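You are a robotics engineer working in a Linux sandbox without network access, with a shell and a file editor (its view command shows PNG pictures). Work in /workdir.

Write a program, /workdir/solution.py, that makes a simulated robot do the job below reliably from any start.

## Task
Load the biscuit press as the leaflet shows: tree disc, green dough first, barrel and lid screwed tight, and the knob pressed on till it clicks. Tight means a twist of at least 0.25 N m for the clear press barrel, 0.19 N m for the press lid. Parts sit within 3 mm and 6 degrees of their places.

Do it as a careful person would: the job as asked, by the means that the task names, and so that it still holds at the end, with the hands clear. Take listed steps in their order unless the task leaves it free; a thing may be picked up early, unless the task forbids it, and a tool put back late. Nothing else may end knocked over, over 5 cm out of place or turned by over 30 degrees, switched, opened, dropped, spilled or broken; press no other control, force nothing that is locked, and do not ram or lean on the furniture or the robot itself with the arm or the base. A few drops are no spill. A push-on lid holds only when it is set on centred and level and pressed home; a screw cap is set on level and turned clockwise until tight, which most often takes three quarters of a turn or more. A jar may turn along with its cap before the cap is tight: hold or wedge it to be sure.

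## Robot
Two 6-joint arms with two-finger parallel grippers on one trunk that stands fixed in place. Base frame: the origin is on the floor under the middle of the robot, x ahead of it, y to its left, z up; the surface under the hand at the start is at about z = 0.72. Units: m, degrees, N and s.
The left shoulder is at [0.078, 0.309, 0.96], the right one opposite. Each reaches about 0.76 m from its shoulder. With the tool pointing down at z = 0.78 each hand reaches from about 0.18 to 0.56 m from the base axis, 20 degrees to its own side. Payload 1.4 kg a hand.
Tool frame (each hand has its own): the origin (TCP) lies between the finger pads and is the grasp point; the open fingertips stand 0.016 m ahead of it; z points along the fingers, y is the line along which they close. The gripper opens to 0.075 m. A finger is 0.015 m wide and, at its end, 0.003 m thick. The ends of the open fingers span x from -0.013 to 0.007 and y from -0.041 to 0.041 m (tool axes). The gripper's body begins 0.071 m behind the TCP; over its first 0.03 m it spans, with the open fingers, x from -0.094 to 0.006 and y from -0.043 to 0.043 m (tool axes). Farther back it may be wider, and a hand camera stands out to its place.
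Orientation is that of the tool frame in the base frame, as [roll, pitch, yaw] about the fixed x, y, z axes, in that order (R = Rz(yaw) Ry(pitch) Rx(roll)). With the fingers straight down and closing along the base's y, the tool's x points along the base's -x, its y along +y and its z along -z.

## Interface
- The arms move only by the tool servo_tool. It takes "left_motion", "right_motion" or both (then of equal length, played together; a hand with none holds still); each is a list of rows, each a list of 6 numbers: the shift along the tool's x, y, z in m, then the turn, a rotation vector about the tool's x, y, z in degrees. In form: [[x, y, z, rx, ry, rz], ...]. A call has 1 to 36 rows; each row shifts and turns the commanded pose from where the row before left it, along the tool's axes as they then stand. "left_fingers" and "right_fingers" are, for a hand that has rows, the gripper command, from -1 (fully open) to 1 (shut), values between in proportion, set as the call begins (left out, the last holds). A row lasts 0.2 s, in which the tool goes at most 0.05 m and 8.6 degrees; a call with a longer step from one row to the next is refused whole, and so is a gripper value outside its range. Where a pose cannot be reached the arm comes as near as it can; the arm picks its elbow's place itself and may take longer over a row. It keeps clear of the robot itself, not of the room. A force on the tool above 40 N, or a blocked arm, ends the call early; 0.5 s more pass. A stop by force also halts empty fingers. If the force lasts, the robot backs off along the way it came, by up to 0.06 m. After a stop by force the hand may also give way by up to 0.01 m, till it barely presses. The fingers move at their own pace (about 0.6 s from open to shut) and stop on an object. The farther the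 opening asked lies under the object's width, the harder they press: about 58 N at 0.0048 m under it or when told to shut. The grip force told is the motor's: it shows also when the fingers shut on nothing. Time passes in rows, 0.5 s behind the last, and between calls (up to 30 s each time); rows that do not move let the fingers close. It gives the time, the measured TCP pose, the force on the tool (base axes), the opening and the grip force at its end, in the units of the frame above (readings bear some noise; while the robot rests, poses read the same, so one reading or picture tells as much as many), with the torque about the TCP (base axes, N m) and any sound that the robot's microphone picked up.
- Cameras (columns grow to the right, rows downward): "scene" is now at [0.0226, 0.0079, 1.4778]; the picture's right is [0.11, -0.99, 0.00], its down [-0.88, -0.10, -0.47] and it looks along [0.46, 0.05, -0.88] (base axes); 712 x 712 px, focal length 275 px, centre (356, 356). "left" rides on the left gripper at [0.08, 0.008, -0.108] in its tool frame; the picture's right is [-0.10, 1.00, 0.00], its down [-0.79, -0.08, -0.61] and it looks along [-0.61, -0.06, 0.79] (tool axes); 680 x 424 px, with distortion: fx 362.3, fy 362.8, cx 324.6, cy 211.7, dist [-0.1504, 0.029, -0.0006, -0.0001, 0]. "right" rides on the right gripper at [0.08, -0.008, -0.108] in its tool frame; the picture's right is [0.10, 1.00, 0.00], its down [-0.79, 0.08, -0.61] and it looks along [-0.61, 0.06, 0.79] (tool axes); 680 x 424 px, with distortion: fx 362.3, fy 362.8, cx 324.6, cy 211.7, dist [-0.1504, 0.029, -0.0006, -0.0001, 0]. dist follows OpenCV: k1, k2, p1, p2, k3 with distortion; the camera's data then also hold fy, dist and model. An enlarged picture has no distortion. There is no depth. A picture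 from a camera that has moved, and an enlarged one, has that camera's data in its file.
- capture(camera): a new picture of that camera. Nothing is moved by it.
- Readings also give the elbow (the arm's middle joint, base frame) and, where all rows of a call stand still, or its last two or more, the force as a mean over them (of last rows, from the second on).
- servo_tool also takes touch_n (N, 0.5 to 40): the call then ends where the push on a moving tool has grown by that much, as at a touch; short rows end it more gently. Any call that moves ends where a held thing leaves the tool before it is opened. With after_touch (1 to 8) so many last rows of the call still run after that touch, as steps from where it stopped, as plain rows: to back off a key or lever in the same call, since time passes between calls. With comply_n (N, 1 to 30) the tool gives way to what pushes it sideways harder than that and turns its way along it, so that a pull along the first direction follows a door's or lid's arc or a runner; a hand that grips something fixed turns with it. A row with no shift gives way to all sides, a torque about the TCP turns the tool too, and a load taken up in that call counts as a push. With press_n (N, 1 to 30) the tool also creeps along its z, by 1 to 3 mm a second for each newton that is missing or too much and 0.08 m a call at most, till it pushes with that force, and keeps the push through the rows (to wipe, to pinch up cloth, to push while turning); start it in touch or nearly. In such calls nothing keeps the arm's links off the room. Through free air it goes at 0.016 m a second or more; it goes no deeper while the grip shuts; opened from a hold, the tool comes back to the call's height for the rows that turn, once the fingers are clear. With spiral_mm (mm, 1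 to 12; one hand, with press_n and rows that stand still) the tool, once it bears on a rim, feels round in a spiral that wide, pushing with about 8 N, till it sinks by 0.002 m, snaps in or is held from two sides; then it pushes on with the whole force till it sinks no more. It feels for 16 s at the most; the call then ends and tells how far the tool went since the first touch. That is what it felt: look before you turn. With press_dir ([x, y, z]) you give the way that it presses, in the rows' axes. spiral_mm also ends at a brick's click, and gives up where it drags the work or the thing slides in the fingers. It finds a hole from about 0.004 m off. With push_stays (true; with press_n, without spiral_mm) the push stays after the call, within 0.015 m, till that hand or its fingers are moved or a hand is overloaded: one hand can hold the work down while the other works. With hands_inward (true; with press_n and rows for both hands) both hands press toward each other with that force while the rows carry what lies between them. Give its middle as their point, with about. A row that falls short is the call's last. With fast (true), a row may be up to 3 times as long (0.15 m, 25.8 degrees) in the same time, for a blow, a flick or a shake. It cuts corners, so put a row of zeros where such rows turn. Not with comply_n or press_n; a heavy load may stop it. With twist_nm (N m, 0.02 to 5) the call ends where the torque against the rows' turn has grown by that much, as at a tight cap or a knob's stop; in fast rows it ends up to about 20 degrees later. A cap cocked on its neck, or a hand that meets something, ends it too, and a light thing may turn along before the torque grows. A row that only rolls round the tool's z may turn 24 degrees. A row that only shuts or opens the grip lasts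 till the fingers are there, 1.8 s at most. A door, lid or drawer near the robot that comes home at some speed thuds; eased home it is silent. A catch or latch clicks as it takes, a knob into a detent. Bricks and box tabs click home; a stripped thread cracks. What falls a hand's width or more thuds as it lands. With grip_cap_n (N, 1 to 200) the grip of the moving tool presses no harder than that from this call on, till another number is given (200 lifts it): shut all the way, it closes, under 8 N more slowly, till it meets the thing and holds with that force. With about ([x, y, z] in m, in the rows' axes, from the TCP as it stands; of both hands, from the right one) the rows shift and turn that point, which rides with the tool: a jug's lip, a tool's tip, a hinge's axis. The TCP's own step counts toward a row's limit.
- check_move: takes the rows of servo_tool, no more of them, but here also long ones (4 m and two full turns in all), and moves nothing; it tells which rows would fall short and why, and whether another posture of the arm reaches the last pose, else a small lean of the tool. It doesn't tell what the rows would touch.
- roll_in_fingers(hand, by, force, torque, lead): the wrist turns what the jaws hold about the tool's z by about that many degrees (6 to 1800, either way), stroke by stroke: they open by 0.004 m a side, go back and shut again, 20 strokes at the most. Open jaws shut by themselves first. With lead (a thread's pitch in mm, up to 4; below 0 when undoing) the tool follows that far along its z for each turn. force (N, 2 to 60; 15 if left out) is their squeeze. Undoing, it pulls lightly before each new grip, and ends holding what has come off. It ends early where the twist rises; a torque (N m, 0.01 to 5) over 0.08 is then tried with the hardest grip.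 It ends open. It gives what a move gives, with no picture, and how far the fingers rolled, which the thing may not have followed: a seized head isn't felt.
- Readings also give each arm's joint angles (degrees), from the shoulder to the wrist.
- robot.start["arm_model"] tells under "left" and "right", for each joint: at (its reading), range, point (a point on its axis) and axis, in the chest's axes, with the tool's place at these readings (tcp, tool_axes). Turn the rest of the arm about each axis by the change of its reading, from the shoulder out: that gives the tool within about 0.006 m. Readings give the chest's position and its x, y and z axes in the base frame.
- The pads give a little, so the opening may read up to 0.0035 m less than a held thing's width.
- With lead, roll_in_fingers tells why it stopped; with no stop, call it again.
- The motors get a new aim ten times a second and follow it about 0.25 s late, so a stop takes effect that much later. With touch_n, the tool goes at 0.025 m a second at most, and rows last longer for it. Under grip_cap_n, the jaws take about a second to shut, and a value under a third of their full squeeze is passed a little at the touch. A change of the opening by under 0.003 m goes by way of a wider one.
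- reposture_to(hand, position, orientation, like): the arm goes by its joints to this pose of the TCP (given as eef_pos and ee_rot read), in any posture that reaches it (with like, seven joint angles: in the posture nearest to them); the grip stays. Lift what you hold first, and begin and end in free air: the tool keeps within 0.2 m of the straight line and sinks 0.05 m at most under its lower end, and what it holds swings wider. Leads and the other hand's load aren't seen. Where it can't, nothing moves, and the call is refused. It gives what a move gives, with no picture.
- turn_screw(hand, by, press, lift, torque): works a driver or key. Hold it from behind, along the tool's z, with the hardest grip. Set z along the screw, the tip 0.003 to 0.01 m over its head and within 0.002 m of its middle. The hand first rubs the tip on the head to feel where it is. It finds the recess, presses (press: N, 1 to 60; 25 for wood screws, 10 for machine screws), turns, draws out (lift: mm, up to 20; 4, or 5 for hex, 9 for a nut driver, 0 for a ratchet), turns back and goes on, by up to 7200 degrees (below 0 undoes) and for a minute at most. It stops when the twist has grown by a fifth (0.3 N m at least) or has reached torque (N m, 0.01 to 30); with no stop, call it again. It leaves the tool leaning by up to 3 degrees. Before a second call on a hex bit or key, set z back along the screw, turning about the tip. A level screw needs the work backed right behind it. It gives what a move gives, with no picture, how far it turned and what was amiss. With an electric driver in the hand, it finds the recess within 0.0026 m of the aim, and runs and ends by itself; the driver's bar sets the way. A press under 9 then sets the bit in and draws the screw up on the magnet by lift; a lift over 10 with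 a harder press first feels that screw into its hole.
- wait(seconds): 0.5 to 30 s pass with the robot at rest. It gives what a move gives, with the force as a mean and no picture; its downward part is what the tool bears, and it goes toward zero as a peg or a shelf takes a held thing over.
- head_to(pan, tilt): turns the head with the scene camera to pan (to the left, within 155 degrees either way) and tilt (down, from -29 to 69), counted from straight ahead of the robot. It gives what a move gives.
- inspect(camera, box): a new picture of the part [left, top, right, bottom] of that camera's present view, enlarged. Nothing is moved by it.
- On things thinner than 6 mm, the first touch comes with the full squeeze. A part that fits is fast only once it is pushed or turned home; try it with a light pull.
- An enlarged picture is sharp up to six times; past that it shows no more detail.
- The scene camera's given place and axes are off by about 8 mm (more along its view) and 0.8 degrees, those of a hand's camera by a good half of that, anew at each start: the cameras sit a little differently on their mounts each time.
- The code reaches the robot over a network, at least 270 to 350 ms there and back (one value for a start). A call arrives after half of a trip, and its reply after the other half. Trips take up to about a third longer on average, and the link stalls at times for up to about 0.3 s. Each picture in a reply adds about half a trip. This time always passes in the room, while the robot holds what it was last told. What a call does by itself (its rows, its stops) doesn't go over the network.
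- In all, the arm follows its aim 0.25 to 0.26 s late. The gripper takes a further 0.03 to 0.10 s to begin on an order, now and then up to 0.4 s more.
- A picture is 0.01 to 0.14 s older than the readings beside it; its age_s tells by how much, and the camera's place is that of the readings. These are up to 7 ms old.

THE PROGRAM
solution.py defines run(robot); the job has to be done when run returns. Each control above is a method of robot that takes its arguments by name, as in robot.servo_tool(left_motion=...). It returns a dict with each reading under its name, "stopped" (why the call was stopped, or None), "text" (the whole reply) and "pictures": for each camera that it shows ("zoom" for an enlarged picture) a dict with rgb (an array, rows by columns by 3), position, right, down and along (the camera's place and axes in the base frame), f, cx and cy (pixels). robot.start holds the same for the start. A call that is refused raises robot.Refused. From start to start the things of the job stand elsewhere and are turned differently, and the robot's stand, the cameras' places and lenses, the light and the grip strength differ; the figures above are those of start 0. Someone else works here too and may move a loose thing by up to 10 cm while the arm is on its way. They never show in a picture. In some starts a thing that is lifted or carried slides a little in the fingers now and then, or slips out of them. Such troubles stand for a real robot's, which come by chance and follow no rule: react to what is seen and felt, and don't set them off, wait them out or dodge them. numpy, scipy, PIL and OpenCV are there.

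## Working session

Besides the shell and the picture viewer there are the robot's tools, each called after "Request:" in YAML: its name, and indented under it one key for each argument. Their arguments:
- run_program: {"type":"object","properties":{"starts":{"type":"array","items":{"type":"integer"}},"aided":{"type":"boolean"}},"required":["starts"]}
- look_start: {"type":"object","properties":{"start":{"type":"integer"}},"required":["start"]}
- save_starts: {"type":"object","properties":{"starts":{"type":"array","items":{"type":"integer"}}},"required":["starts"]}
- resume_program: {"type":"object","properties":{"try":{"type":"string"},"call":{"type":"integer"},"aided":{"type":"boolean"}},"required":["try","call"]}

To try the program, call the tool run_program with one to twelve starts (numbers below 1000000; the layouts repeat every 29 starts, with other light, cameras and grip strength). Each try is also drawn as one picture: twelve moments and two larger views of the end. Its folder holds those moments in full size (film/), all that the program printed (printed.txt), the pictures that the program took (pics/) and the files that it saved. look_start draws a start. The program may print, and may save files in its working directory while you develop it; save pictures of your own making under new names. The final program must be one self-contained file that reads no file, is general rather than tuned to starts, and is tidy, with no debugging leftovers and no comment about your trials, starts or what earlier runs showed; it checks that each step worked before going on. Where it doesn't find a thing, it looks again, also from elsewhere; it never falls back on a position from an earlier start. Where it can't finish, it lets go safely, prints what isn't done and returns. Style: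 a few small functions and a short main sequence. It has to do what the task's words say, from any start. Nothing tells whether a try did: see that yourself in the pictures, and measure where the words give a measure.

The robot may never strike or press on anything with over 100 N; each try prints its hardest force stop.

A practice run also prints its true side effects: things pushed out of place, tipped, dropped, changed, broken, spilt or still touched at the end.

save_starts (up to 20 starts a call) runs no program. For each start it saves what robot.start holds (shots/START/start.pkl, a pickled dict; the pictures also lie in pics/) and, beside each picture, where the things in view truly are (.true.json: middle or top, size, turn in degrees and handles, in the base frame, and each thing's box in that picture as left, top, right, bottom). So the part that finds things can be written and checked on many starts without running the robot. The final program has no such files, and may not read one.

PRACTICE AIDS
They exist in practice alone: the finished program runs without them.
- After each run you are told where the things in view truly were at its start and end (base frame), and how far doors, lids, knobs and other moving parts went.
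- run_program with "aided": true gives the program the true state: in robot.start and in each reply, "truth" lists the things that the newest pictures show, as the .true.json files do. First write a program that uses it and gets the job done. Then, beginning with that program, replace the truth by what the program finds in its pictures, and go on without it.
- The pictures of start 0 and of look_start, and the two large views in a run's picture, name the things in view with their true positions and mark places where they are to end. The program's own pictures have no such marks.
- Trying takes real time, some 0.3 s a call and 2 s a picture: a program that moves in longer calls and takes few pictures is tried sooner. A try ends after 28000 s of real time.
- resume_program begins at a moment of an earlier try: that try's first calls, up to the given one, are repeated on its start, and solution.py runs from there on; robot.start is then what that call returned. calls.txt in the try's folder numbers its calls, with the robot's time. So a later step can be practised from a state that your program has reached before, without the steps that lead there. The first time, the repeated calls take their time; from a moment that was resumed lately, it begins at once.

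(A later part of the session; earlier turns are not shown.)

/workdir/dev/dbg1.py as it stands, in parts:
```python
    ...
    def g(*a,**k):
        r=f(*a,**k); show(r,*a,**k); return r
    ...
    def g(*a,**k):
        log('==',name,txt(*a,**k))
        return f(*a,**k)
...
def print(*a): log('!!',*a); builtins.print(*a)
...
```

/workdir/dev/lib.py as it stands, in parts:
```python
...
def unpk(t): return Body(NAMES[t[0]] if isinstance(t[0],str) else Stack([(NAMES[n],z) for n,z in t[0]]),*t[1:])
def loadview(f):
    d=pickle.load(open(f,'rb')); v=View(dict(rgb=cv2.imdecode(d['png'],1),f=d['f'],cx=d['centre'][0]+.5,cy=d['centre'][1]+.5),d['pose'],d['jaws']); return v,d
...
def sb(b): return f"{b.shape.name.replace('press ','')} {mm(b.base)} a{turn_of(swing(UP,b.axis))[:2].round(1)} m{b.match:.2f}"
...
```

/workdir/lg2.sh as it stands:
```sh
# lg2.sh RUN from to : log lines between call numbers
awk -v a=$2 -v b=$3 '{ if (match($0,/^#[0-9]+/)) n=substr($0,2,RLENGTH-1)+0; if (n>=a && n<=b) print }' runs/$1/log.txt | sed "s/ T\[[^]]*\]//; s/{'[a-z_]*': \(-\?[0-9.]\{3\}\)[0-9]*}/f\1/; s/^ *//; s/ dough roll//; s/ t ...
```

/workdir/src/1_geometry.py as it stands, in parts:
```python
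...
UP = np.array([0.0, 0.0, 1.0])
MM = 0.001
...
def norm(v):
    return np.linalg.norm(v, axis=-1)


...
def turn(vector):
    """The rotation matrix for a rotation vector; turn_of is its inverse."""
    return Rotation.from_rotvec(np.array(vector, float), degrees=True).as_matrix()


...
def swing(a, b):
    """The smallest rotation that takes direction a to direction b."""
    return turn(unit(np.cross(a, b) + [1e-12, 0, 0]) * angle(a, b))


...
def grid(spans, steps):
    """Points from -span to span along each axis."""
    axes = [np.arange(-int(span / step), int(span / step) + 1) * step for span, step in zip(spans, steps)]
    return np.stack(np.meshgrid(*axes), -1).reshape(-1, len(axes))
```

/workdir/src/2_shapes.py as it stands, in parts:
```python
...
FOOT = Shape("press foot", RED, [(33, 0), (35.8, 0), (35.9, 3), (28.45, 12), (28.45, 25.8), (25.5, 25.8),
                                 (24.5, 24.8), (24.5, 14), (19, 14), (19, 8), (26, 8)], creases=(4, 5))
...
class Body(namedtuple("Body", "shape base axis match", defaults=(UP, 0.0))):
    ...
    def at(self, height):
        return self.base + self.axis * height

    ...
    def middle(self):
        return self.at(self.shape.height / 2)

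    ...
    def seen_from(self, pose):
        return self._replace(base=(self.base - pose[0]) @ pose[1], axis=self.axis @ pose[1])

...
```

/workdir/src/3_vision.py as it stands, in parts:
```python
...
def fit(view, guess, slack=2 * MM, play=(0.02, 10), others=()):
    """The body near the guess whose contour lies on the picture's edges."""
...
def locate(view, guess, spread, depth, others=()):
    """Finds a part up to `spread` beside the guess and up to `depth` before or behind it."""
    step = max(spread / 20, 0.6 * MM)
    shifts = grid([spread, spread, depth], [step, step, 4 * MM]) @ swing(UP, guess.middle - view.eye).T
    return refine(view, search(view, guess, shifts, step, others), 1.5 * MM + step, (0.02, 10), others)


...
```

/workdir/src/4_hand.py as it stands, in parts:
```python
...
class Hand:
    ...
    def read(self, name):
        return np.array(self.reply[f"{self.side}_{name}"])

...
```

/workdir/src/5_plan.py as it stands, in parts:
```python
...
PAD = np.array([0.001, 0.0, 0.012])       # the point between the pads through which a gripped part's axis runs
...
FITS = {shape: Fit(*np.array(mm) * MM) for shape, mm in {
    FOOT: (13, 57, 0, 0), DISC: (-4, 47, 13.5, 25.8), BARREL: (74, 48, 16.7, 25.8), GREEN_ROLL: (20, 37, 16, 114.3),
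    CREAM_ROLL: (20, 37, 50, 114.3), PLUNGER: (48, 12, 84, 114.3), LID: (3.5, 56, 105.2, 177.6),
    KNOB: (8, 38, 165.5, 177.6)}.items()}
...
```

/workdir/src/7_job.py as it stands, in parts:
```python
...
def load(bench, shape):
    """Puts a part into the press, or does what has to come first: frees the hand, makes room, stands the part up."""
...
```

```bash
cd /workdir; python3 dev/sm.py 046 1500 | cut -c1-900
```

```text
046_start58 | foo r15down <24:stopped in row 9 (right hand): the held thing left the tool; the commanded po> 
   !!@24 !! the right arm was stopped | foo r15down | tre l15 x2 z13.2 | bar l40down | bar l10 x3 z20.7 | T z20.8 z21. z19.5 z18. z16.6 [46 60] z16.4 | gre l40 x3 z16. | cre l15 x4 z50. | plu r15 x4 z84.5 | lid r30 x8 z109.6 | T z110. z109.8 z108.2 z106.8 [38] z105.2 [50 56] z105.2 | kno l45 x4 z165.3(0.4,-1.4,t0.2,m0.88) 
   !!@568 !! done real 1227 cpu 91
046_start59 | foo l15down | tre l15 x4 z12.9 | bar 
   !!@83 !! there is no room to grip the barrel | bar r30down | bar r15 x3 z20.9 | T z20.5 z20.8 z19.3 z17.7 z16.4 [68 64] z16.2 | gre l45 x3 z16. | cre l45 x4 z50. | plu l15 x4 z85.2 | lid l15 <385:stopped in row 15 (left hand): the held thing left the tool; the commanded po> 
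   !!@385 !! the left arm was stopped | lid l20 x7 z109.5 | T z109.8 z109.7 z108. z106.6 [26] z105.3 [59 49] z105.1 | kno r15 x3 z165.5 
   !!@577 !! done real 1188 cpu 70
046_start60 | foo l15down <21:stopped in row 10 (left hand): the held thing left the tool; the commanded po> 
   !!@21 !! the left arm was stopped | foo 
   !!@33 !! the foot is not seen where it should be | foo l15down | tre l15 x2 z13.2 | bar l50down | bar l15 x3 z20.9 | T z20.7 z20.8 z19.3 z17.9 z16.4 [38 51] z16.3 | gre l15 x3 z16. | cre 
   !!@299 !! there is no room to grip the cream | plu r25down | cre r45 x3 z50. | plu r15 <386:stopped in row 10 (right hand): the held thing left the tool; the commanded p> 
   !!@386 !! the right arm was stopped | plu <408:stopped in row 2 (right hand): the force on the tool passed its limit at 43 N> 
   !!@408 !! the right arm was stopped | plu r60down | plu r15 x8 z85. | lid r15 x8 z109.7 | T z109.9 z109.4 z108. z106.4 [31] z105. [54 44] z104.9 | kno r25 x4 z165.3 
   !!@701 !! done real 1421 cpu 125
046_start62 | foo r15down | tre l45 x4 
   !!@80 !! the tree is not seen in its place cream108!![81.2 -41.9 5.2] 
   !!@466 !! the tree is not seen in its place 
   !!@470 load tree, load barrel, tighten barrel, load green, load cream, load p real 1402 cpu 327
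046_start63 | foo l30down | tre l25 x2 z13. | bar r15 x6 z21.2 | T z21.1 z21.2 z19.7 z18.4 z16.8 [57 52] z16.7 | gre r5 x3 z16. | cre r15 x3 z50. | plu r15 x4 z84.5 | lid r15 x7 z109.7 | T z110.1 z110. z108.6 z107.1 [33] z105.7 [57 43] z105.5 | kno r15 x3 z165.8 
   !!@521 !! done real 1164 cpu 110
046_start64 | tre r15 x4 z13.1 | bar r15 x3 z20.9 | T z20.7 z20.8 z19.4 z17.9 z16.4 [51 48] z16.4 | gre 
   !!@197 !! the green is not seen where it should be | gre l35down | gre r15 x3 z16. | cre r45 x3 z50.(0.,0.,t0.0,m0.5) | plu r45down | plu r15 x3 z85.2 | lid r10 x7 z109.6 | T z109.9 z109.8 z108.3 z106.7 [31] z105.3 [45 60] z105.2 | kno r20 x3 z165.4 
   !!@540 !! done real 1094 cpu 80
046_start66 | foo r40down | tre l15 x2 z13.2 | bar r20down | bar r0 x3 z21. | T z20.6 z20.8 z19.3 z17.8 z16.4 [58 52] z16.2 | gre l0 x3 z16. | cre l15 x3 z50. | plu l30 x3 z85. | lid r30 x8 z109.3 | T z109.9 z109.5 z107.9 z106.5 [31] z105.1 [66 59] z104.9 | kno r30 x4 z165.5(0.1,1.5,t0.0,m0.93) 
   !!@540 !! done real 1159 cpu 92
046_start67 | foo r15down | tre l15 x2 z13. | bar l25down | bar l15 x3 z20.7 | T z20.8 z20.9 z19.4 z18. z16.5 [48 48] z16.5 | gre r35 x3 z16. | cre l45 x3 z50. | plu r15 x3 z84.7 | lid l15 x7 z109.7 | T z110. z110. z108.4 z106.7 [31] z105.2 [37 54] z105.3 | kno l15 x5 z165.3 
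   !!@543 !! done real 1122 cpu 81
046_start68 | foo r20down | tre l15 x5 z13. | bar r10 x3 z20.9 | T z20.6 z20.9 z19.3 z17.8 z16.5 [58 42] z16.2 | gre l25 x3 z16. | cre r15 x3 z50. | plu r15 x3 z85.3 | lid r20 x7 z109.5 | T z110. z109.6 z108.3 z106.5 z105.2 [38 49] z105. | kno r35 x4 z165.2(0.2,1.3,t0.0,m0.91) 
   !!@502 !! done real 1102 cpu 78
046_start69 | foo r15down | tre l15 <70:stopped in row 2 (left hand): the held thing left the tool; the commanded pos> x2 
   !!@70 !! the left arm was stopped z12.8 | bar r15 x3 z20.9 | T z20.6 z20.8 z19.3 z17.8 z16.5 [52 41] z16.2 | gre l35 x4 z16. | cre l15 x3 z50. | plu r30 x5 z83.1 | lid r15 x8 z109.6 | T z109.6 z109.6 z108.3 z106.6 [29] z105.4 [63 47] z105. | kno r10 x3 z164.8 
   !!@596 !! done real 1290 cpu 108
046_start71 | foo l15down | tre l15 x3 z13.2 | bar r35down | bar r5 x3 z21.2 | T z20.7 z20.9 z19.4 z17.9 z16.4 [48 60] z16.4 | gre l45 x3 z16. | cre r20 x3 z50. | plu r15 x3 z83.1(0.4,1.3,t1.3,m0.76) | lid r45 x7 z109.4 | T z109.9 z109.6 z108. z106.5 [30] z105. [51 44] z105. | kno r15 x4 z165.6 
   !!@541 !! done real 1154 cpu 82
046_start72 | foo l25down | tre l15 x3 z12.9(0.7,-1.6,t0.4,m0.97) | bar r40down | bar r10 x3 z20.7 | T z20.7 z20.9 z19.3 z17.9 z16.4 [53 53] z16.2 | gre l45 x3 z16. | cre r45 x3 z50. | plu r15 x3 z83.5 | lid r15 x7 z109.6 | T z110.1 z109.5 z108. z106.5 [27] z105.1 [47 44] z105. | kno r20 x4 z165.1 
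   !!@537 !! done real 1134 cpu 78
```

```bash
cd /workdir && sh lg2.sh 046_start62 30 82 200 | grep -v "^see.* press \|drift"; echo; sh lg2.sh 046_start69 56 76 200 | grep -v "^see\|drift"
```

```text
#30 r [377.3 88.6 752.1] F[0 0 0] w74.5 g0 f-1.0 |foot [379, 88, 733] y-119.0 t0
#32 r [317.3 -509.3 965.] F[2 -2 1] w74.5 g0 f-1.0 
view1@38
survey@38 barrel125 green125 plunger138 lid141 knob134 star149 heart122 foot143 tree105
GRIP l 45 s45
== fetch tree disc
#40 l [550.5 112.4 879.4] F[0 -1 1] w75.0 g0 f-1.0 
#41 l [545.8 112.3 863.5] F[0 0 1] w75.0 g0 
see@42 tree disc [666.8 66.8 751.9] a[-0. -3.1] m0.98 d [2.9 3.9 11.9]
see@42 tree disc [666.8 66.8 751.9] a[-0. -3.1] m0.98 d [-0. -0. 0.]
GRIP l 45 s48
#44 l [657.9 69.5 803.2] F[-2 0 0] w75.0 g0 
#46 l [656.6 72.1 785.1] F[-2 0 1] w75.0 g0 
see@47 tree disc [652.3 68.9 742.2] a[-0.3 -0.4] m1.00 d [0.8 1.1 2.3]
#49 l [658. 74. 763.2] F[2 0 2] w75.0 g0 
#50 l [655.8 73.3 759.3] F[-2 1 1] w75.0 g0 
#51 l [655. 74.2 759.3] F[-1 0 1] w75.0 g0 
#52 l [657. 73.6 760.9] F[-1 1 0] w75.0 g0 
#53 l [657.1 73.8 760.9] F[0 0 0] w45.1 g55 f1.0 |tree [662, 74, 744] y-135.0 t6
== put_in 
#55 l [402. 145.8 831.9] F[1 0 -1] w45.1 g55 |tree [408, 146, 817] y-135.0 t6
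#57 l [400. 146.6 792.2] F[0 0 1] w45.1 g56 |tree [407, 147, 777] y-135.0 t6
see@58 tree disc [401.6 127.8 772.4] a[2.2 -0.2] m0.61 d [5.9 -15.1 -1.1]
see@58 foot [366.1 85.6 720.7] a[0.3 0.2] m0.94 d [-1.9 -2.3 0.8]
#60 l [364. 105.1 781.9] F[1 1 1] w45.1 g55 |tree [372, 107, 766] y-135.0 t4
see@61 tree disc [365.2 87.3 763.1] a[0.7 0.7] m0.72 d [-0.8 1.2 0.1]
OFF [-1.3 3.9 40.5] tilt 1.0
#62 l [364.6 102. 773.8] F[0 0 2] w45.1 g55 |tree [372, 103, 758] y-135.0 t4
#63 l [364.3 100.6 774.] F[1 0 -1] w45.1 g55 |tree [372, 102, 758] y-135.0 t4
#64 l [364.9 101. 774.8] F[0 -1 -1] w45.1 g55 
see@65 tree disc [363.5 86.1 756.8] a[0.6 0.9] m0.69 d [-2.8 3.1 0.5]
OFF [-3.5 2.4 33.9] tilt 1.1
#66 l [367. 100.6 772.5] F[-1 0 1] w45.1 g55 |tree [374, 101, 757] y-135.0 t4
#67 l [368.1 98.5 774.2] F[0 1 -1] w45.1 g55 |tree [376, 100, 758] y-134.0 t5
see@68 tree disc [364.2 85.8 757.] a[-0.4 -0.6] m0.61 d [-2.9 2.3 0.7]
OFF [-2.9 2.5 34.2] tilt 0.6
#69 l [373.2 94.7 777.] F[-1 2 -2] w45.1 g55 |tree [381, 97, 760] y-135.0 t5
#70 l [372.3 95.4 775.6] F[0 0 0] w45.1 g55 |tree [380, 97, 760] y-135.0 t4
#71 l [371.9 95.1 774.5] F[0 1 1] w45.1 g55 |tree [380, 97, 759] y-135.0 t4
#72 l [372.1 95.6 774.5] F[1 0 1] w45.1 g55 |tree [380, 97, 758] y-135.0 t4
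#73 l [370.9 95.8 774.1] F[1 0 1] w45.1 g55 |tree [379, 97, 758] y-135.0 t4
see@74 tree disc [366.8 83.1 756.9] a[-0.3 0.1] m0.65 d [-0. -0. 0.]
OFF [0.4 -0.3 34.5] tilt 0.2
#75 l [370.4 96. 773.8] F[0 0 0] w45.1 g55 |tree [378, 98, 757] y-135.0 t4
#76 l [372.2 95.3 775.1] F[-1 0 0] w75.0 g0 f-1.0 |tree [379, 94, 745] y-144.0 t46
see@77 tree disc [380.3 83.9 739.2] a[-6.3 -0.9] m0.67 d [13.5 0.5 3.2]
#79 l [375.4 80.7 833.] F[-2 1 -1] w75.0 g0 
#80 l [377.3 82.6 818.1] F[-2 1 1] w75.0 g0 
see@81 foot [366.1 83.2 723.4] a[-0.8 0.7] m0.82 d [-0.1 -1.2 1.9]
see@82 tree disc [370.9 93.6 744.3] a[-8.8 -26.9] m0.86 d [1. 7.6 8.]
!! the tree disc is not seen in its place

#56 l [400.4 -56.6 789.2] F[-4 4 0] w45.1 g60 |tree [403, -48, 778] y-117.0 t7
#57 inspect |tree [403, -48, 777] y-117.0 t7
#59 l [332.1 -55. 777.9] F[1 -2 -1] w45.1 g60 |tree [335, -46, 765] y-120.0 t1
OFF [0. -4.4 42.9] tilt 0.3
#61 l [330.3 -49.6 771.8] F[0 -2 0] w45.1 g59 |tree [332, -42, 759] y-120.0 t1
#62 l [333.2 -50. 772.] F[1 -2 -1] w45.1 g60 |tree [335, -43, 759] y-120.0 t1
#63 l [331. -49.7 771.9] F[-1 0 -1] w45.1 g59 |tree [334, -42, 759] y-120.0 t1
#64 l [331.5 -49.3 771.8] F[0 1 -1] w45.1 g59 
#65 l [330.9 -49.5 772.] F[-1 2 0] w45.1 g60 
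#66 l [331.9 -49.8 772.3] F[0 1 -1] w45.1 g60 |tree [335, -42, 759] y-120.0 t1
#67 l [330.8 -50.8 771.8] F[-2 1 1] w45.1 g60 |tree [335, -43, 759] y-120.0 t1
#68 l [331.8 -48.3 771.4] F[-3 3 1] w45.1 g60 |tree [334, -41, 759] y-120.0 t1
OFF [-1.5 0.8 37.5] tilt 0.5
#70 l [336. -51.7 772.1] F[0 0 0] w0.0 g43 stopped in row 2 (left hand): the held thing left the tool; the commanded pose is now the measured one |tree [335, -43, 735] y-121.0 t0
!! the left arm was stopped
#71 l [335.7 -51.9 772.1] F[0 1 0] w15.0 g0 f0.6 
#73 l [312. 514.8 961.5] F[1 0 -1] w74.7 g0 f-1.0 
#74 l [311.6 511.9 972.1] F[0 1 -2] w74.7 g0 
view1@80
view2@83
```

```bash
cd /workdir && cat dev/sv.py; python3 dev/sv.py 046_start62 58 61 74 82
```

```text
# sv.py RUNDIR n n n ... : montage of saved views with found bodies
exec(open('/workdir/dev/lib.py').read())
d=glob.glob('/workdir/runs/'+sys.argv[1])[0]; ims=[]
for n in sys.argv[2:]:
    if not n.isdigit(): d=glob.glob('/workdir/runs/'+n)[0]; continue
    v,r=loadview(f'{d}/v{int(n):03}.pkl'); last={}
    for x in r['rec']: last[str(x['found'][0])]=unpk(x['found'])
    im=draw(v,list(last.values())); im=cv2.resize(im,(680,424)) if im.shape[:2]!=(424,680) else im
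    cv2.putText(im,n,(5,20),0,.7,(0,0,255),2); ims.append(im)
if len(ims)%2 and len(ims)>1: ims.append(ims[0]*0)
cv2.imwrite('/workdir/tmp/m.png',np.vstack([np.hstack(ims[i:i+2]) for i in range(0,len(ims),2)]))
```

View /workdir/tmp/m.png

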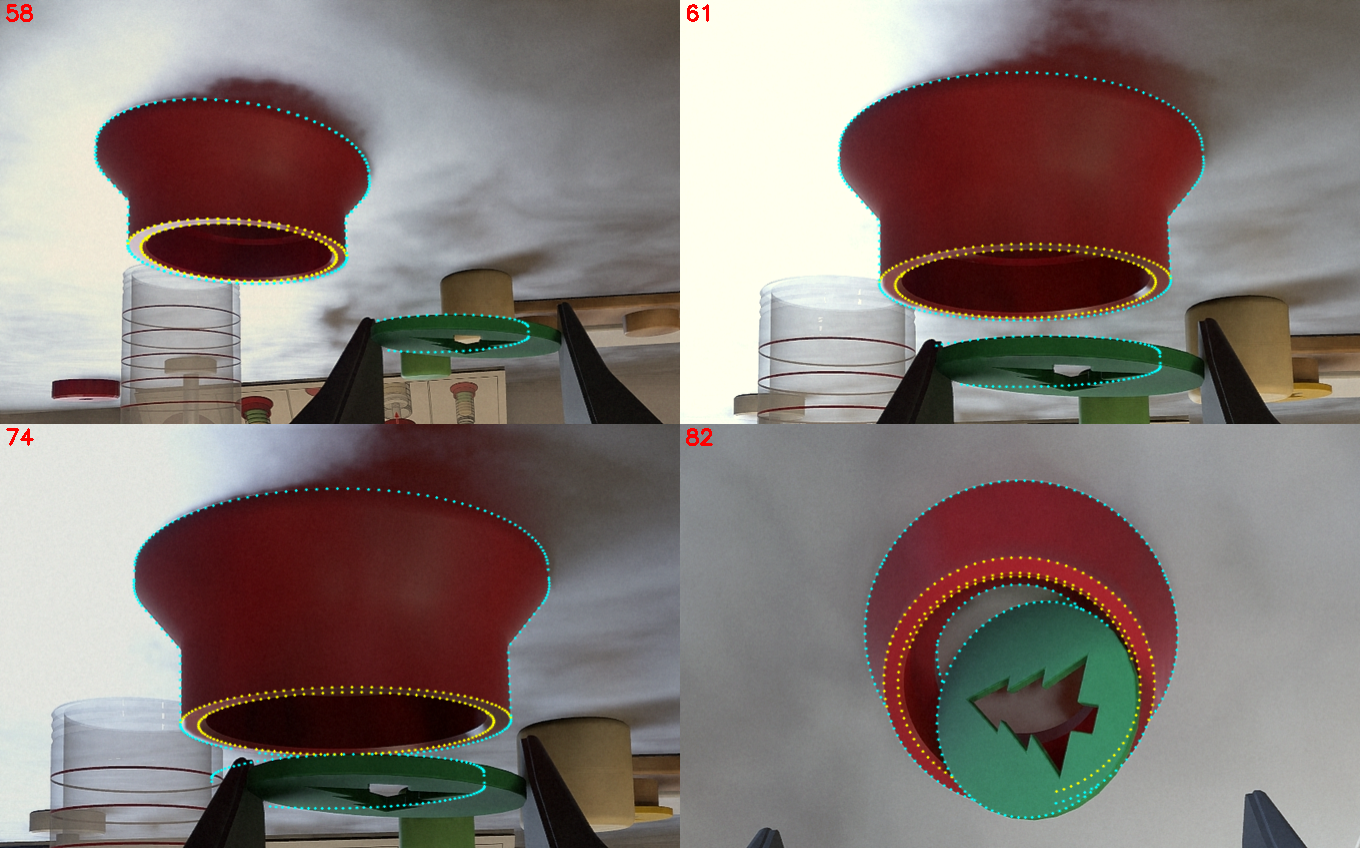

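```bash
cd /workdir && sh lg2.sh 046_start60 386 409 230 | grep -v "drift"; echo; sh lg2.sh 046_start60 21 40 200|grep -v drift; echo;  sh lg2.sh 046_start64 190 203 200; python3 dev/sv.py 046_start60 33 046_start64 197
```

```text
#386 r [371.8 -76.6 901.] F[1 1 0] w0.0 g40 stopped in row 10 (right hand): the held thing left the tool; the commanded pose is now the measured one |plunger [318, -206, 732] y-11.0 t100
!! the right arm was stopped
#387 r [370.4 -79. 898.2] F[0 1 1] w15.1 g0 f0.6 
#389 r [322.7 -526.8 961.7] F[1 0 -1] w75.1 g0 f-1.0 
#390 r [326.4 -529.7 973.4] F[-1 1 -2] w75.1 g0 
survey@393 lid144 knob141 star150 heart142 foot142 plunger111
GRIP r 30 s-662
GRIP l 65 s-inf
GRIP r 60 s24
== fetch press plunger
#395 r [308.2 -218.6 874.4] F[2 -2 0] w42.0 g0 f-0.1 
#397 r [305.5 -210.1 808.7] F[1 0 0] w42.0 g0 
see@398 plunger [324.3 -168.7 742.5] a[74.9 -66.5] m0.88 d [2.9 -6. -1.7]
see@398 plunger [324.3 -168.7 742.5] a[74.9 -66.5] m0.88 d [-0. -0. 0.]
GRIP r 55 s27
#400 r [306.9 -220. 916.6] F[3 1 2] w42.0 g0 
#402 r [308.5 -221.5 792.8] F[0 0 1] w42.0 g0 
see@403 plunger [330.7 -164.6 741.6] a[78.8 -76.3] m0.58 d [6.4 4. -1.]
#405 r [309.6 -214.3 784.3] F[0 1 1] w42.0 g0 
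#407 r [311.8 -213.7 745.3] F[-5 -8 26] w41.2 g0 
#408 r [311.6 -214.5 746.5] F[-1 0 2] w42.0 g0 stops so far: 1, the hardest at 43 N stopped in row 2 (right hand): the force on the tool passed its limit at 43 N (the readings are from after the stop); the commanded pose is now th
!! the right arm was stopped

#21 l [429.7 30.2 828.7] F[-2 1 1] w0.0 g40 stopped in row 10 (left hand): the held thing left the tool; the commanded pose is now the measured one |foot [460, 29, 733] y30.0 t0
!! the left arm was stopped
#22 l [429.2 30.5 828.9] F[-2 1 0] w15.1 g0 f0.6 
#24 l [309. 500.9 968.2] F[3 2 1] w74.8 g0 f-1.0 
survey@27 tree114 barrel145 green128 cream134 plunger153 lid145 knob141 star150 heart142 foot143
GRIP l 15 s57
GRIP r 15 s58
== fetch press foot
#29 r [429.5 -13.2 872.] F[1 1 -1] w75.1 g0 f-1.0 
see@30 foot [469. 54.7 731.9] a[2.9 -4.9] m0.86 d [4.4 41.5 11.9]
see@30 foot [469. 54.7 731.9] a[2.9 -4.9] m0.86 d [0. 0. -0.]
GRIP r 15 s56
#32 r [454. 50.3 796.7] F[-2 -2 1] w75.1 g0 |foot [455, 32, 733] y30.0 t0
#33 inspect |foot [399, 70, 733] y26.0 t0
see@33 foot [421.7 51.9 731.1] a[-8.2 5.5] m0.10 d [-18. 15.3 5.8]
!! the press foot is not seen where it should be
#35 r [328.7 -524.5 966.8] F[2 -1 1] w75.1 g0 f-1.0 
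survey@38 tree114 barrel145 green130 cream136 plunger153 lid143 knob140 star150 heart142 foot137
GRIP l 15 s57
GRIP r 15 s54
== fetch press foot
#40 l [394.6 83.7 799.6] F[-1 0 1] w74.8 g0 f-1.0 
see@41 foot [402.5 78.8 719.4] a[-0.2 0.2] m0.93 d [-1.7 -1.9 -0.3]
see@41 foot [402.5 78.8 719.4] a[-0.2 0.2] m0.93 d [0. -0. -0.]
GRIP l 15 s57

#193 l [491.8 130.1 885.4] F[-1 0 2] w67.0 g0 f-0.7 
see@194 green [651.7 86.9 727.3] a[-0.3 -1.7] m0.98 d [30.4 -12.3 7.3]
see@194 green [651.7 86.9 727.3] a[-0.3 -1.8] m0.97 d [0.1 -0. -0.]
drift [0. 0. 0.] -> [19.8 -10.6 -0.1] offs [0. 0. 0. 1.6 -0.4 0.1]
GRIP l 40 s51
#196 l [639.3 89. 798.9] F[-5 2 1] w67.0 g0 |green [645, 149, 737] y-13.0 t0
#197 inspect |green [645, 181, 737] y-13.0 t0
see@197 green [625.3 68.7 740.1] a[-0.2 0.2] m0.15 d [-15.8 -19.8 20.2]
!! the green is not seen where it should be
#199 l [319. 518.2 969.5] F[1 2 1] w74.9 g0 f-1.0 
survey@202 foot175 green118 cream150 plunger133 lid143 knob138 star147 heart146
GRIP l 0 s-inf
GRIP l 35 s49
GRIP r 65 s-inf
== fetch green
```

View /workdir/tmp/m.png

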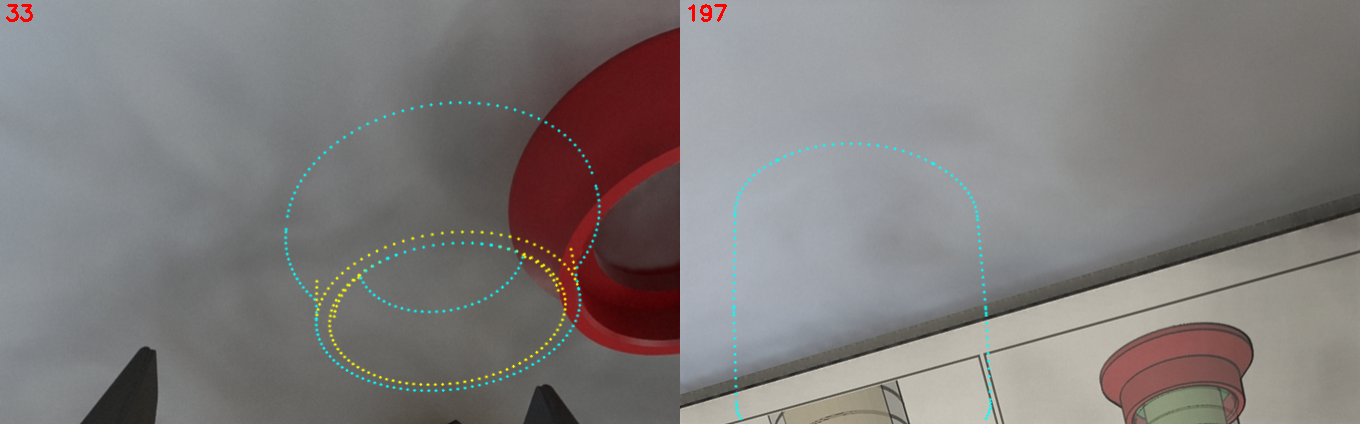

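```bash
cd /workdir && cat dev/lib.py; cat > dev/t40.py <<'E'
# stats of held-part fits: y offset in tool frame, match
exec(open('/workdir/dev/lib.py').read())
import collections
S=collections.defaultdict(list)
for f in sorted(glob.glob('/workdir/runs/04[26]_*/v*.pkl')):
    r=pickle.load(open(f,'rb'))
    if not r['jaws']: continue
    p,R,w=r['jaws']
    for x in r['rec']:
        if 'guess' not in x: continue
        b=unpk(x['found']); g=unpk(x['guess']); t=b.seen_from((p,R))
        held=not isinstance(b.shape,Stack) and abs(w+.002-FITS[b.shape].width)<.004 and abs(g.seen_from((p,R)).middle[1])<.02 and norm(g.seen_from((p,R)).middle)<.045 and not (b.shape is FOOT and x['others'])
        h=np.clip((PAD-t.base)@t.axis,0,b.shape.height)
        S[b.shape.name+('R' if len(b.shape.rings) else ''),held].append((b.match,t.at(h)[1]*1e3,np.degrees(np.arcsin(t.axis[1])),f[14:]))
for k,v in sorted(S.items()):
    a=np.array([x[:3] for x in v]); print(k,len(v),'match',np.percentile(a[:,0],[0,2,10,50]).round(2),*(['y',np.percentile(a[:,1],[0,2,50,98,100]).round(1),'ax',np.percentile(a[:,2],[0,2,50,98,100]).round(1)] if k[1] else []),[x[3][:-4] for x in sorted(v)[:2]])
E
python3 dev/t40.py; python3 dev/sv.py 046_start60 398 403
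```

```text
import glob,pickle,time,sys,os
exec(''.join(open(f).read()+'\n' for f in sorted(glob.glob('/workdir/src/[0-9]*.py'))))
np.set_printoptions(precision=4,suppress=True,linewidth=170)
NAMES=dict(foot=FOOT,tree=DISC,star=STAR,heart=HEART,barrel=BARREL,green=GREEN_ROLL,cream=CREAM_ROLL,lid=LID,knob=KNOB,plunger=PLUNGER)
def loadpic(tag):
    c,rep,tr=pickle.load(open(tag+'.pkl','rb')); c['rgb']=cv2.imread(tag+'.png')[...,::-1].copy(); return c,rep,tr
def true_body(tr,shape):
    t=[t for t in tr if t['name'].endswith(shape.name)]
    if not t: return None
    return Body(shape,np.array(t[0]['centre'])-UP*shape.height/2)
def draw(view,bodies,scale=1,img=None):
    im=np.clip(view.rgb,0,255).astype(np.uint8)[...,::-1].copy() if img is None else img
    if scale!=1: im=cv2.resize(im,None,fx=scale,fy=scale,interpolation=cv2.INTER_CUBIC)
    for b in bodies:
        P,N,K=b.contour(view.eye,max(8*view.pitch(b.middle)/scale,MM)); ok=view.shows(P,[o for o in bodies if o is not b])
        for (u,v),k,o in zip((view.pixels(P)+.5)*scale-.5,K,ok):
            if o: cv2.circle(im,(int(u*16),int(v*16)),12,[(255,255,0),(0,255,255),(255,0,0)][k],-1,cv2.LINE_AA,4)
    return im
def unpk(t): return Body(NAMES[t[0]] if isinstance(t[0],str) else Stack([(NAMES[n],z) for n,z in t[0]]),*t[1:])
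def loadview(f):
    d=pickle.load(open(f,'rb')); v=View(dict(rgb=cv2.imdecode(d['png'],1),f=d['f'],cx=d['centre'][0]+.5,cy=d['centre'][1]+.5),d['pose'],d['jaws']); return v,d
def mm(v): return np.round(np.array(v)*1e3,1)
def sb(b): return f"{b.shape.name.replace('press ','')} {mm(b.base)} a{turn_of(swing(UP,b.axis))[:2].round(1)} m{b.match:.2f}"
def replies(d):
    o=[]
    with open(d+'/replies.pkl','rb') as f:
        while True:
            try: o.append(pickle.load(f))
            except EOFError: return o
def rp(L,h): return np.array(L[h+'_eef_pos']),Rotation.from_euler('xyz',L[h+'_ee_rot'],degrees=True).as_matrix()
def pano(d):
    if os.path.exists(d+'/pano.pkl'):
        a,b,tr=pickle.load(open(d+'/pano.pkl','rb')); a['rgb']=cv2.imread(d+'/pano.png')[...,::-1].copy()
    else:
        a,_,_=loadpic(d+'/half_0'); b,_,_=loadpic(d+'/half_1'); tr=pickle.load(open(d+'/truth.pkl','rb')); k=a['f']/b['f']
        im=cv2.warpAffine(b['rgb'],np.array([[k,0,a['cx']-.5-k*(b['cx']-.5)],[0,k,a['cy']-.5-k*(b['cy']-.5)]]),(int(a['cx']+k*(712-b['cx']))-1,712),flags=cv2.INTER_CUBIC,borderMode=cv2.BORDER_REPLICATE)
        im[:,:705]=a['rgb'][:,:705]; a['rgb']=im
    return View(a,camera_pose(a)),tr
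PANOS=sorted(glob.glob('/workdir/runs/008_start*')+glob.glob('/workdir/runs/030_start*'))
('cream dough roll', np.False_) 77 match [0.74 0.81 0.89 0.94] ['046_start64/v268', '046_start64/v268']
('cream dough roll', True) 100 match [0.68 0.69 0.77 0.88] y [-1.6 -0.7  0.   0.4  0.5] ax [-2.9 -2.2  0.   1.4  5.6] ['046_start66/v283', '046_start63/v272']
('green dough roll', np.False_) 69 match [0.15 0.82 0.89 0.94] ['046_start64/v197', '042_start18/v265']
('green dough roll', True) 89 match [0.75 0.8  0.84 0.9 ] y [-0.2 -0.1 -0.   0.2  0.2] ax [-0.8 -0.7  0.1  1.1  2. ] ['042_start12/v254', '042_start0/v261']
('plunger knob', np.False_) 87 match [0.81 0.9  0.94 0.98] ['042_start0/v545', '046_start58/v566']
('plunger knob', True) 101 match [0.7  0.74 0.87 0.95] y [-0.2 -0.1  0.   0.1  0.1] ax [-0.2 -0.2  0.   0.2  0.3] ['042_start0/v536', '042_start0/v533']
('press', False) 372 match [0.57 0.62 0.67 0.78] ['046_start66/v111', '046_start71/v124']
('press barrelR', np.False_) 258 match [0.46 0.49 0.66 0.75] ['042_start18/v235', '042_start18/v216']
('press barrelR', True) 97 match [0.58 0.6  0.66 0.8 ] y [-0.2 -0.1  0.   0.1  0.2] ax [-0.9 -0.8 -0.   0.8  1.2] ['042_start18/v123', '042_start18/v113']
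('press foot', np.False_) 287 match [0.1  0.57 0.64 0.75] ['046_start60/v033', '042_start17/v019']
('press foot', True) 21 match [0.94 0.94 0.95 0.96] y [-0.1 -0.1 -0.   0.1  0.2] ax [-0.8 -0.6  0.1  0.6  0.6] ['042_start18/v026', '042_start16/v026']
('press lid', np.False_) 219 match [0.08 0.45 0.77 0.81] ['042_start0/v353', '042_start0/v353']
('press lid', True) 185 match [0.74 0.76 0.8  0.86] y [-0.2 -0.2 -0.   0.1  0.2] ax [-0.3 -0.2 -0.   0.5  0.6] ['046_start63/v343', '046_start63/v346']
('press plunger', np.False_) 111 match [0.56 0.63 0.78 0.89] ['046_start60/v418', '046_start60/v403']
('press plunger', True) 108 match [0.65 0.8  0.85 0.92] y [-0.2 -0.1  0.   0.1  0.2] ax [-0.2 -0.2  0.   0.3  0.5] ['046_start69/v377', '046_start64/v352']
('pressR', False) 864 match [0.49 0.54 0.61 0.73] ['046_start63/v305', '042_start18/v348']
('tree disc', np.False_) 100 match [0.6  0.63 0.87 0.98] ['042_start12/v042', '046_start62/v398']
('tree disc', True) 87 match [0.61 0.64 0.98 1.  ] y [-7.8 -7.2 -0.   0.1  0.1] ax [-5.3 -5.3  1.4  8.9  8.9] ['046_start62/v068', '046_start62/v058']
```

View /workdir/tmp/m.png

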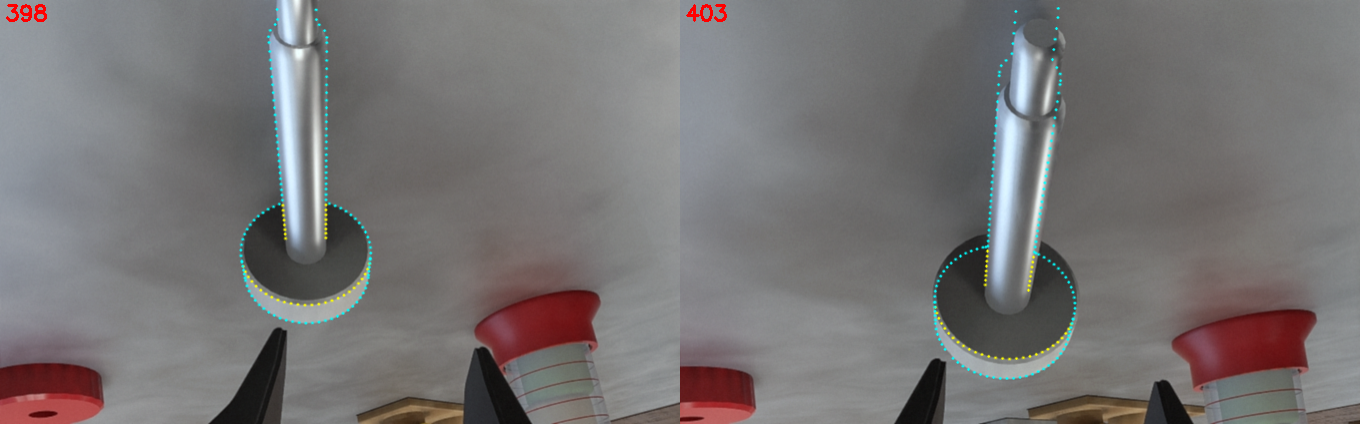

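```bash
cd /workdir && cat > dev/t41.py <<'E'
exec(open('/workdir/dev/lib.py').read())
for f,k in (('046_start62/v058',0),('046_start60/v403',0),('046_start60/v418',0),('042_start12/v042',0),('046_start66/v283',0),('042_start0/v536',0),('046_start69/v377',0)):
    v,r=loadview(f'runs/{f}.pkl'); x=r['rec'][k]; g=unpk(x['guess']); o=[unpk(a) for a in x['others']]; sp=x['args']
    print(f,'guess',sb(g),'found',sb(unpk(x['found'])))
    t=time.time(); b=locate(v,g,.008,.004,o); print('  near',sb(b))
    for tilt in sorted(grid([7, 7, 0], [7, 7, 1]) @ swing(UP, g.axis).T, key=norm):
        b=locate(v,g._replace(axis=turn(tilt)@g.axis),sp,sp/2.5,o); b2=fit(v,b,3*MM,(.02,10),o); print('   ',sb(b)[-48:],'| again %.2f'%b2.match)
    print(time.time()-t)
E
python3 dev/t41.py
```

```text
046_start62/v058 guess tree disc [395.7 142.9 773.5] a[0.2 0.2] m0.00 found tree disc [401.6 127.8 772.4] a[ 2.2 -0.2] m0.61
  near tree disc [402.3 127.2 772.3] a[ 2.2 -0.3] m0.63
    tree disc [396.1 142.8 776.5] a[ 4.5 -3.7] m0.99 | again 0.99
    tree disc [381.9 151.5 781.3] a[-1.3 -3.2] m0.52 | again 0.53
    tree disc [383.1 134.4 775.6] a[0.9 4.5] m0.56 | again 0.61
    tree disc [393.6 141.1 779. ] a[-4.2 -1.9] m0.46 | again 0.62
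    tree disc [386.6 143.  775.6] a[5.1 2.4] m0.51 | again 0.60
    tree disc [377.3 154.7 782.2] a[-0.6 -3. ] m0.64 | again 0.61
    tree disc [403.1 140.5 775. ] a[ 6.8 -4.6] m0.62 | again 0.99
    tree disc [402.9 137.1 777.4] a[-7.4  7.6] m0.48 | again 0.50
    tree disc [403.4 142.2 771.5] a[9.5 4.6] m0.58 | again 0.69
0.46067333221435547
046_start60/v403 guess plunger [ 324.3 -168.7  742.5] a[ 74.9 -66.5] m0.88 found plunger [ 330.7 -164.6  741.6] a[ 78.8 -76.3] m0.58
  near plunger [ 328.2 -167.   739.7] a[ 75.1 -68.4] m0.51
    nger [ 328.2 -167.1  739.7] a[ 75.1 -68.5] m0.51 | again 0.51
    nger [ 324.9 -171.8  742.5] a[ 74.7 -74.5] m0.43 | again 0.53
    nger [ 329.4 -167.4  739.9] a[ 66.4 -70.6] m0.36 | again 0.29
    nger [ 325.1 -170.8  742.1] a[ 83.3 -63.4] m0.37 | again 0.37
    nger [ 326.1 -169.6  741.1] a[ 78.3 -59. ] m0.33 | again 0.34
    nger [ 330.8 -164.4  741.4] a[ 78.8 -76.1] m0.59 | again 0.53
    nger [ 329.1 -164.5  735.5] a[ 68.1 -56.6] m0.47 | again 0.42
    nger [ 326.5 -170.7  741.6] a[ 63.4 -76.9] m0.35 | again 0.35
    nger [ 326.1 -168.1  741.4] a[ 86.1 -53.3] m0.37 | again 0.35
1.0376062393188477
046_start60/v418 guess plunger [ 326.4 -171.   742. ] a[ 73.  -67.9] m1.08 found plunger [ 324.2 -168.9  742.2] a[ 74.7 -66.3] m0.89
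  near plunger [ 324.2 -168.9  742.2] a[ 74.7 -66.3] m0.89
    nger [ 327.1 -165.1  739.7] a[ 75.6 -67.7] m0.50 | again 0.50
    nger [ 327.4 -167.1  741.4] a[ 63.7 -78.9] m0.30 | again 0.32
    nger [ 323.6 -169.6  742.8] a[ 80.6 -67.5] m0.41 | again 0.40
    nger [ 324.  -169.5  742.5] a[ 71.  -74.6] m0.37 | again 0.37
    nger [ 330.4 -159.3  735. ] a[ 72.4 -58.3] m0.36 | again 0.39
    nger [ 326.  -168.5  742. ] a[ 61.9 -78.1] m0.29 | again 0.31
    nger [ 331.  -160.8  741.3] a[ 81.  -76.4] m0.47 | again 0.47
    nger [ 333.9 -152.8  732.2] a[ 69.3 -58.6] m0.44 | again 0.42
    nger [ 327.5 -162.5  740.8] a[ 86.5 -56.6] m0.31 | again 0.31
1.2187678813934326
042_start12/v042 guess tree disc [422.5 340.3 740. ] a[0. 0.] m1.33 found tree disc [427.5 325.4 766.3] a[-9.  -2.9] m0.60
  near tree disc [427.4 325.3 766.5] a[-9.1 -2.9] m0.58
    tree disc [434.4 338.4 742.7] a[-1.9 -5.9] m0.98 | again 0.97
    tree disc [434.4 338.5 742.6] a[-1.8 -6. ] m0.97 | again 0.97
    tree disc [434.4 338.4 742.7] a[-1.9 -5.9] m0.97 | again 0.97
    tree disc [434.4 338.5 742.6] a[-1.8 -5.9] m0.97 | again 0.97
    tree disc [434.4 338.4 742.7] a[-1.8 -5.8] m0.97 | again 0.97
    tree disc [434.4 338.4 742.7] a[-1.9 -6. ] m0.98 | again 0.98
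    tree disc [434.4 338.5 742.6] a[-1.8 -6. ] m0.97 | again 0.97
    tree disc [434.4 338.4 742.8] a[-1.9 -5.8] m0.98 | again 0.97
    tree disc [434.4 338.5 742.6] a[-1.8 -5.8] m0.97 | again 0.97
0.90743088722229
046_start66/v283 guess cream dough roll [353.  215.5 863.5] a[0.1 0.2] m0.00 found cream dough roll [351.6 217.9 862.8] a[4.9 2.1] m0.68
  near cream dough roll [351.6 217.9 862.8] a[4.9 2.1] m0.67
     dough roll [351.6 217.9 862.8] a[4.9 2.1] m0.67 | again 0.71
     dough roll [351.9 216.2 861.9] a[0.4 3.4] m0.70 | again 0.69
     dough roll [351.6 217.9 862.9] a[5.2 2.1] m0.71 | again 0.71
     dough roll [351.6 217.9 862.8] a[4.9 2. ] m0.67 | again 0.71
    ough roll [351.5 216.1 861.9] a[-0.1  6. ] m0.67 | again 0.67
     dough roll [352.4 216.3 861.8] a[0.8 1.5] m0.88 | again 0.68
     dough roll [351.6 217.9 862.9] a[5.2 1.9] m0.71 | again 0.70
    ough roll [351.6 215.7 861.8] a[-1.3  5.8] m0.70 | again 0.67
     dough roll [351.5 218.  862.9] a[5.3 2.2] m0.72 | again 0.70
0.5619072914123535
042_start0/v536 guess plunger knob [313.4 -17.  901.9] a[-0.3  0. ] m0.72 found plunger knob [313.4 -16.9 901.9] a[-0.3 -0. ] m0.70
  near plunger knob [313.4 -16.9 901.9] a[-0.3 -0. ] m0.70
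    nger knob [313.4 -16.9 901.9] a[-0.3 -0.1] m0.70 | again 0.69
    nger knob [313.4 -15.2 902.7] a[-1.9  0.2] m0.80 | again 0.81
    nger knob [313.4 -16.9 901.9] a[-0.3 -0. ] m0.69 | again 0.69
    nger knob [313.4 -15.2 902.7] a[-1.9  0.2] m0.81 | again 0.81
    nger knob [313.4 -15.2 902.7] a[-1.9  0.2] m0.81 | again 0.81
    nger knob [313.4 -15.2 902.7] a[-1.9  0.2] m0.80 | again 0.80
    nger knob [313.7 -13.  902.9] a[ 3.8 -1.7] m0.52 | again 0.80
    nger knob [313.4 -15.2 902.7] a[-1.9  0.2] m0.81 | again 0.80
    lunger knob [310.3 -20.6 899.7] a[4.2 1.9] m0.46 | again 0.70
0.7096223831176758
046_start69/v377 guess plunger [313.1 -47.1 824.3] a[0.6 0.6] m0.84 found plunger [313.9 -44.  822.7] a[-0.8  0.3] m0.65
  near plunger [313.9 -44.1 822.7] a[-0.8  0.3] m0.65
    plunger [313.9 -44.1 822.7] a[-0.8  0.3] m0.65 | again 0.67
    plunger [315.5 -47.  827.6] a[ 3.3 -6.5] m0.41 | again 0.41
    plunger [313.3 -45.9 823.7] a[-2.5  0.8] m0.61 | again 0.65
    plunger [313.7 -43.2 826.2] a[ 9.2 -0.8] m0.59 | again 0.59
    plunger [309.8 -54.3 833. ] a[-0.6  7.8] m0.52 | again 0.53
    plunger [315.3 -51.5 830.6] a[-1.4 -6.4] m0.50 | again 0.49
    plunger [315.6 -45.9 826.4] a[ 7.4 -6.3] m0.44 | again 0.43
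    plunger [312.2 -35.6 821.8] a[-11.1   6.9] m0.35 | again 0.40
    plunger [311.6 -43.3 825.3] a[7.7 5.8] m0.50 | again 0.45
0.7788450717926025
```

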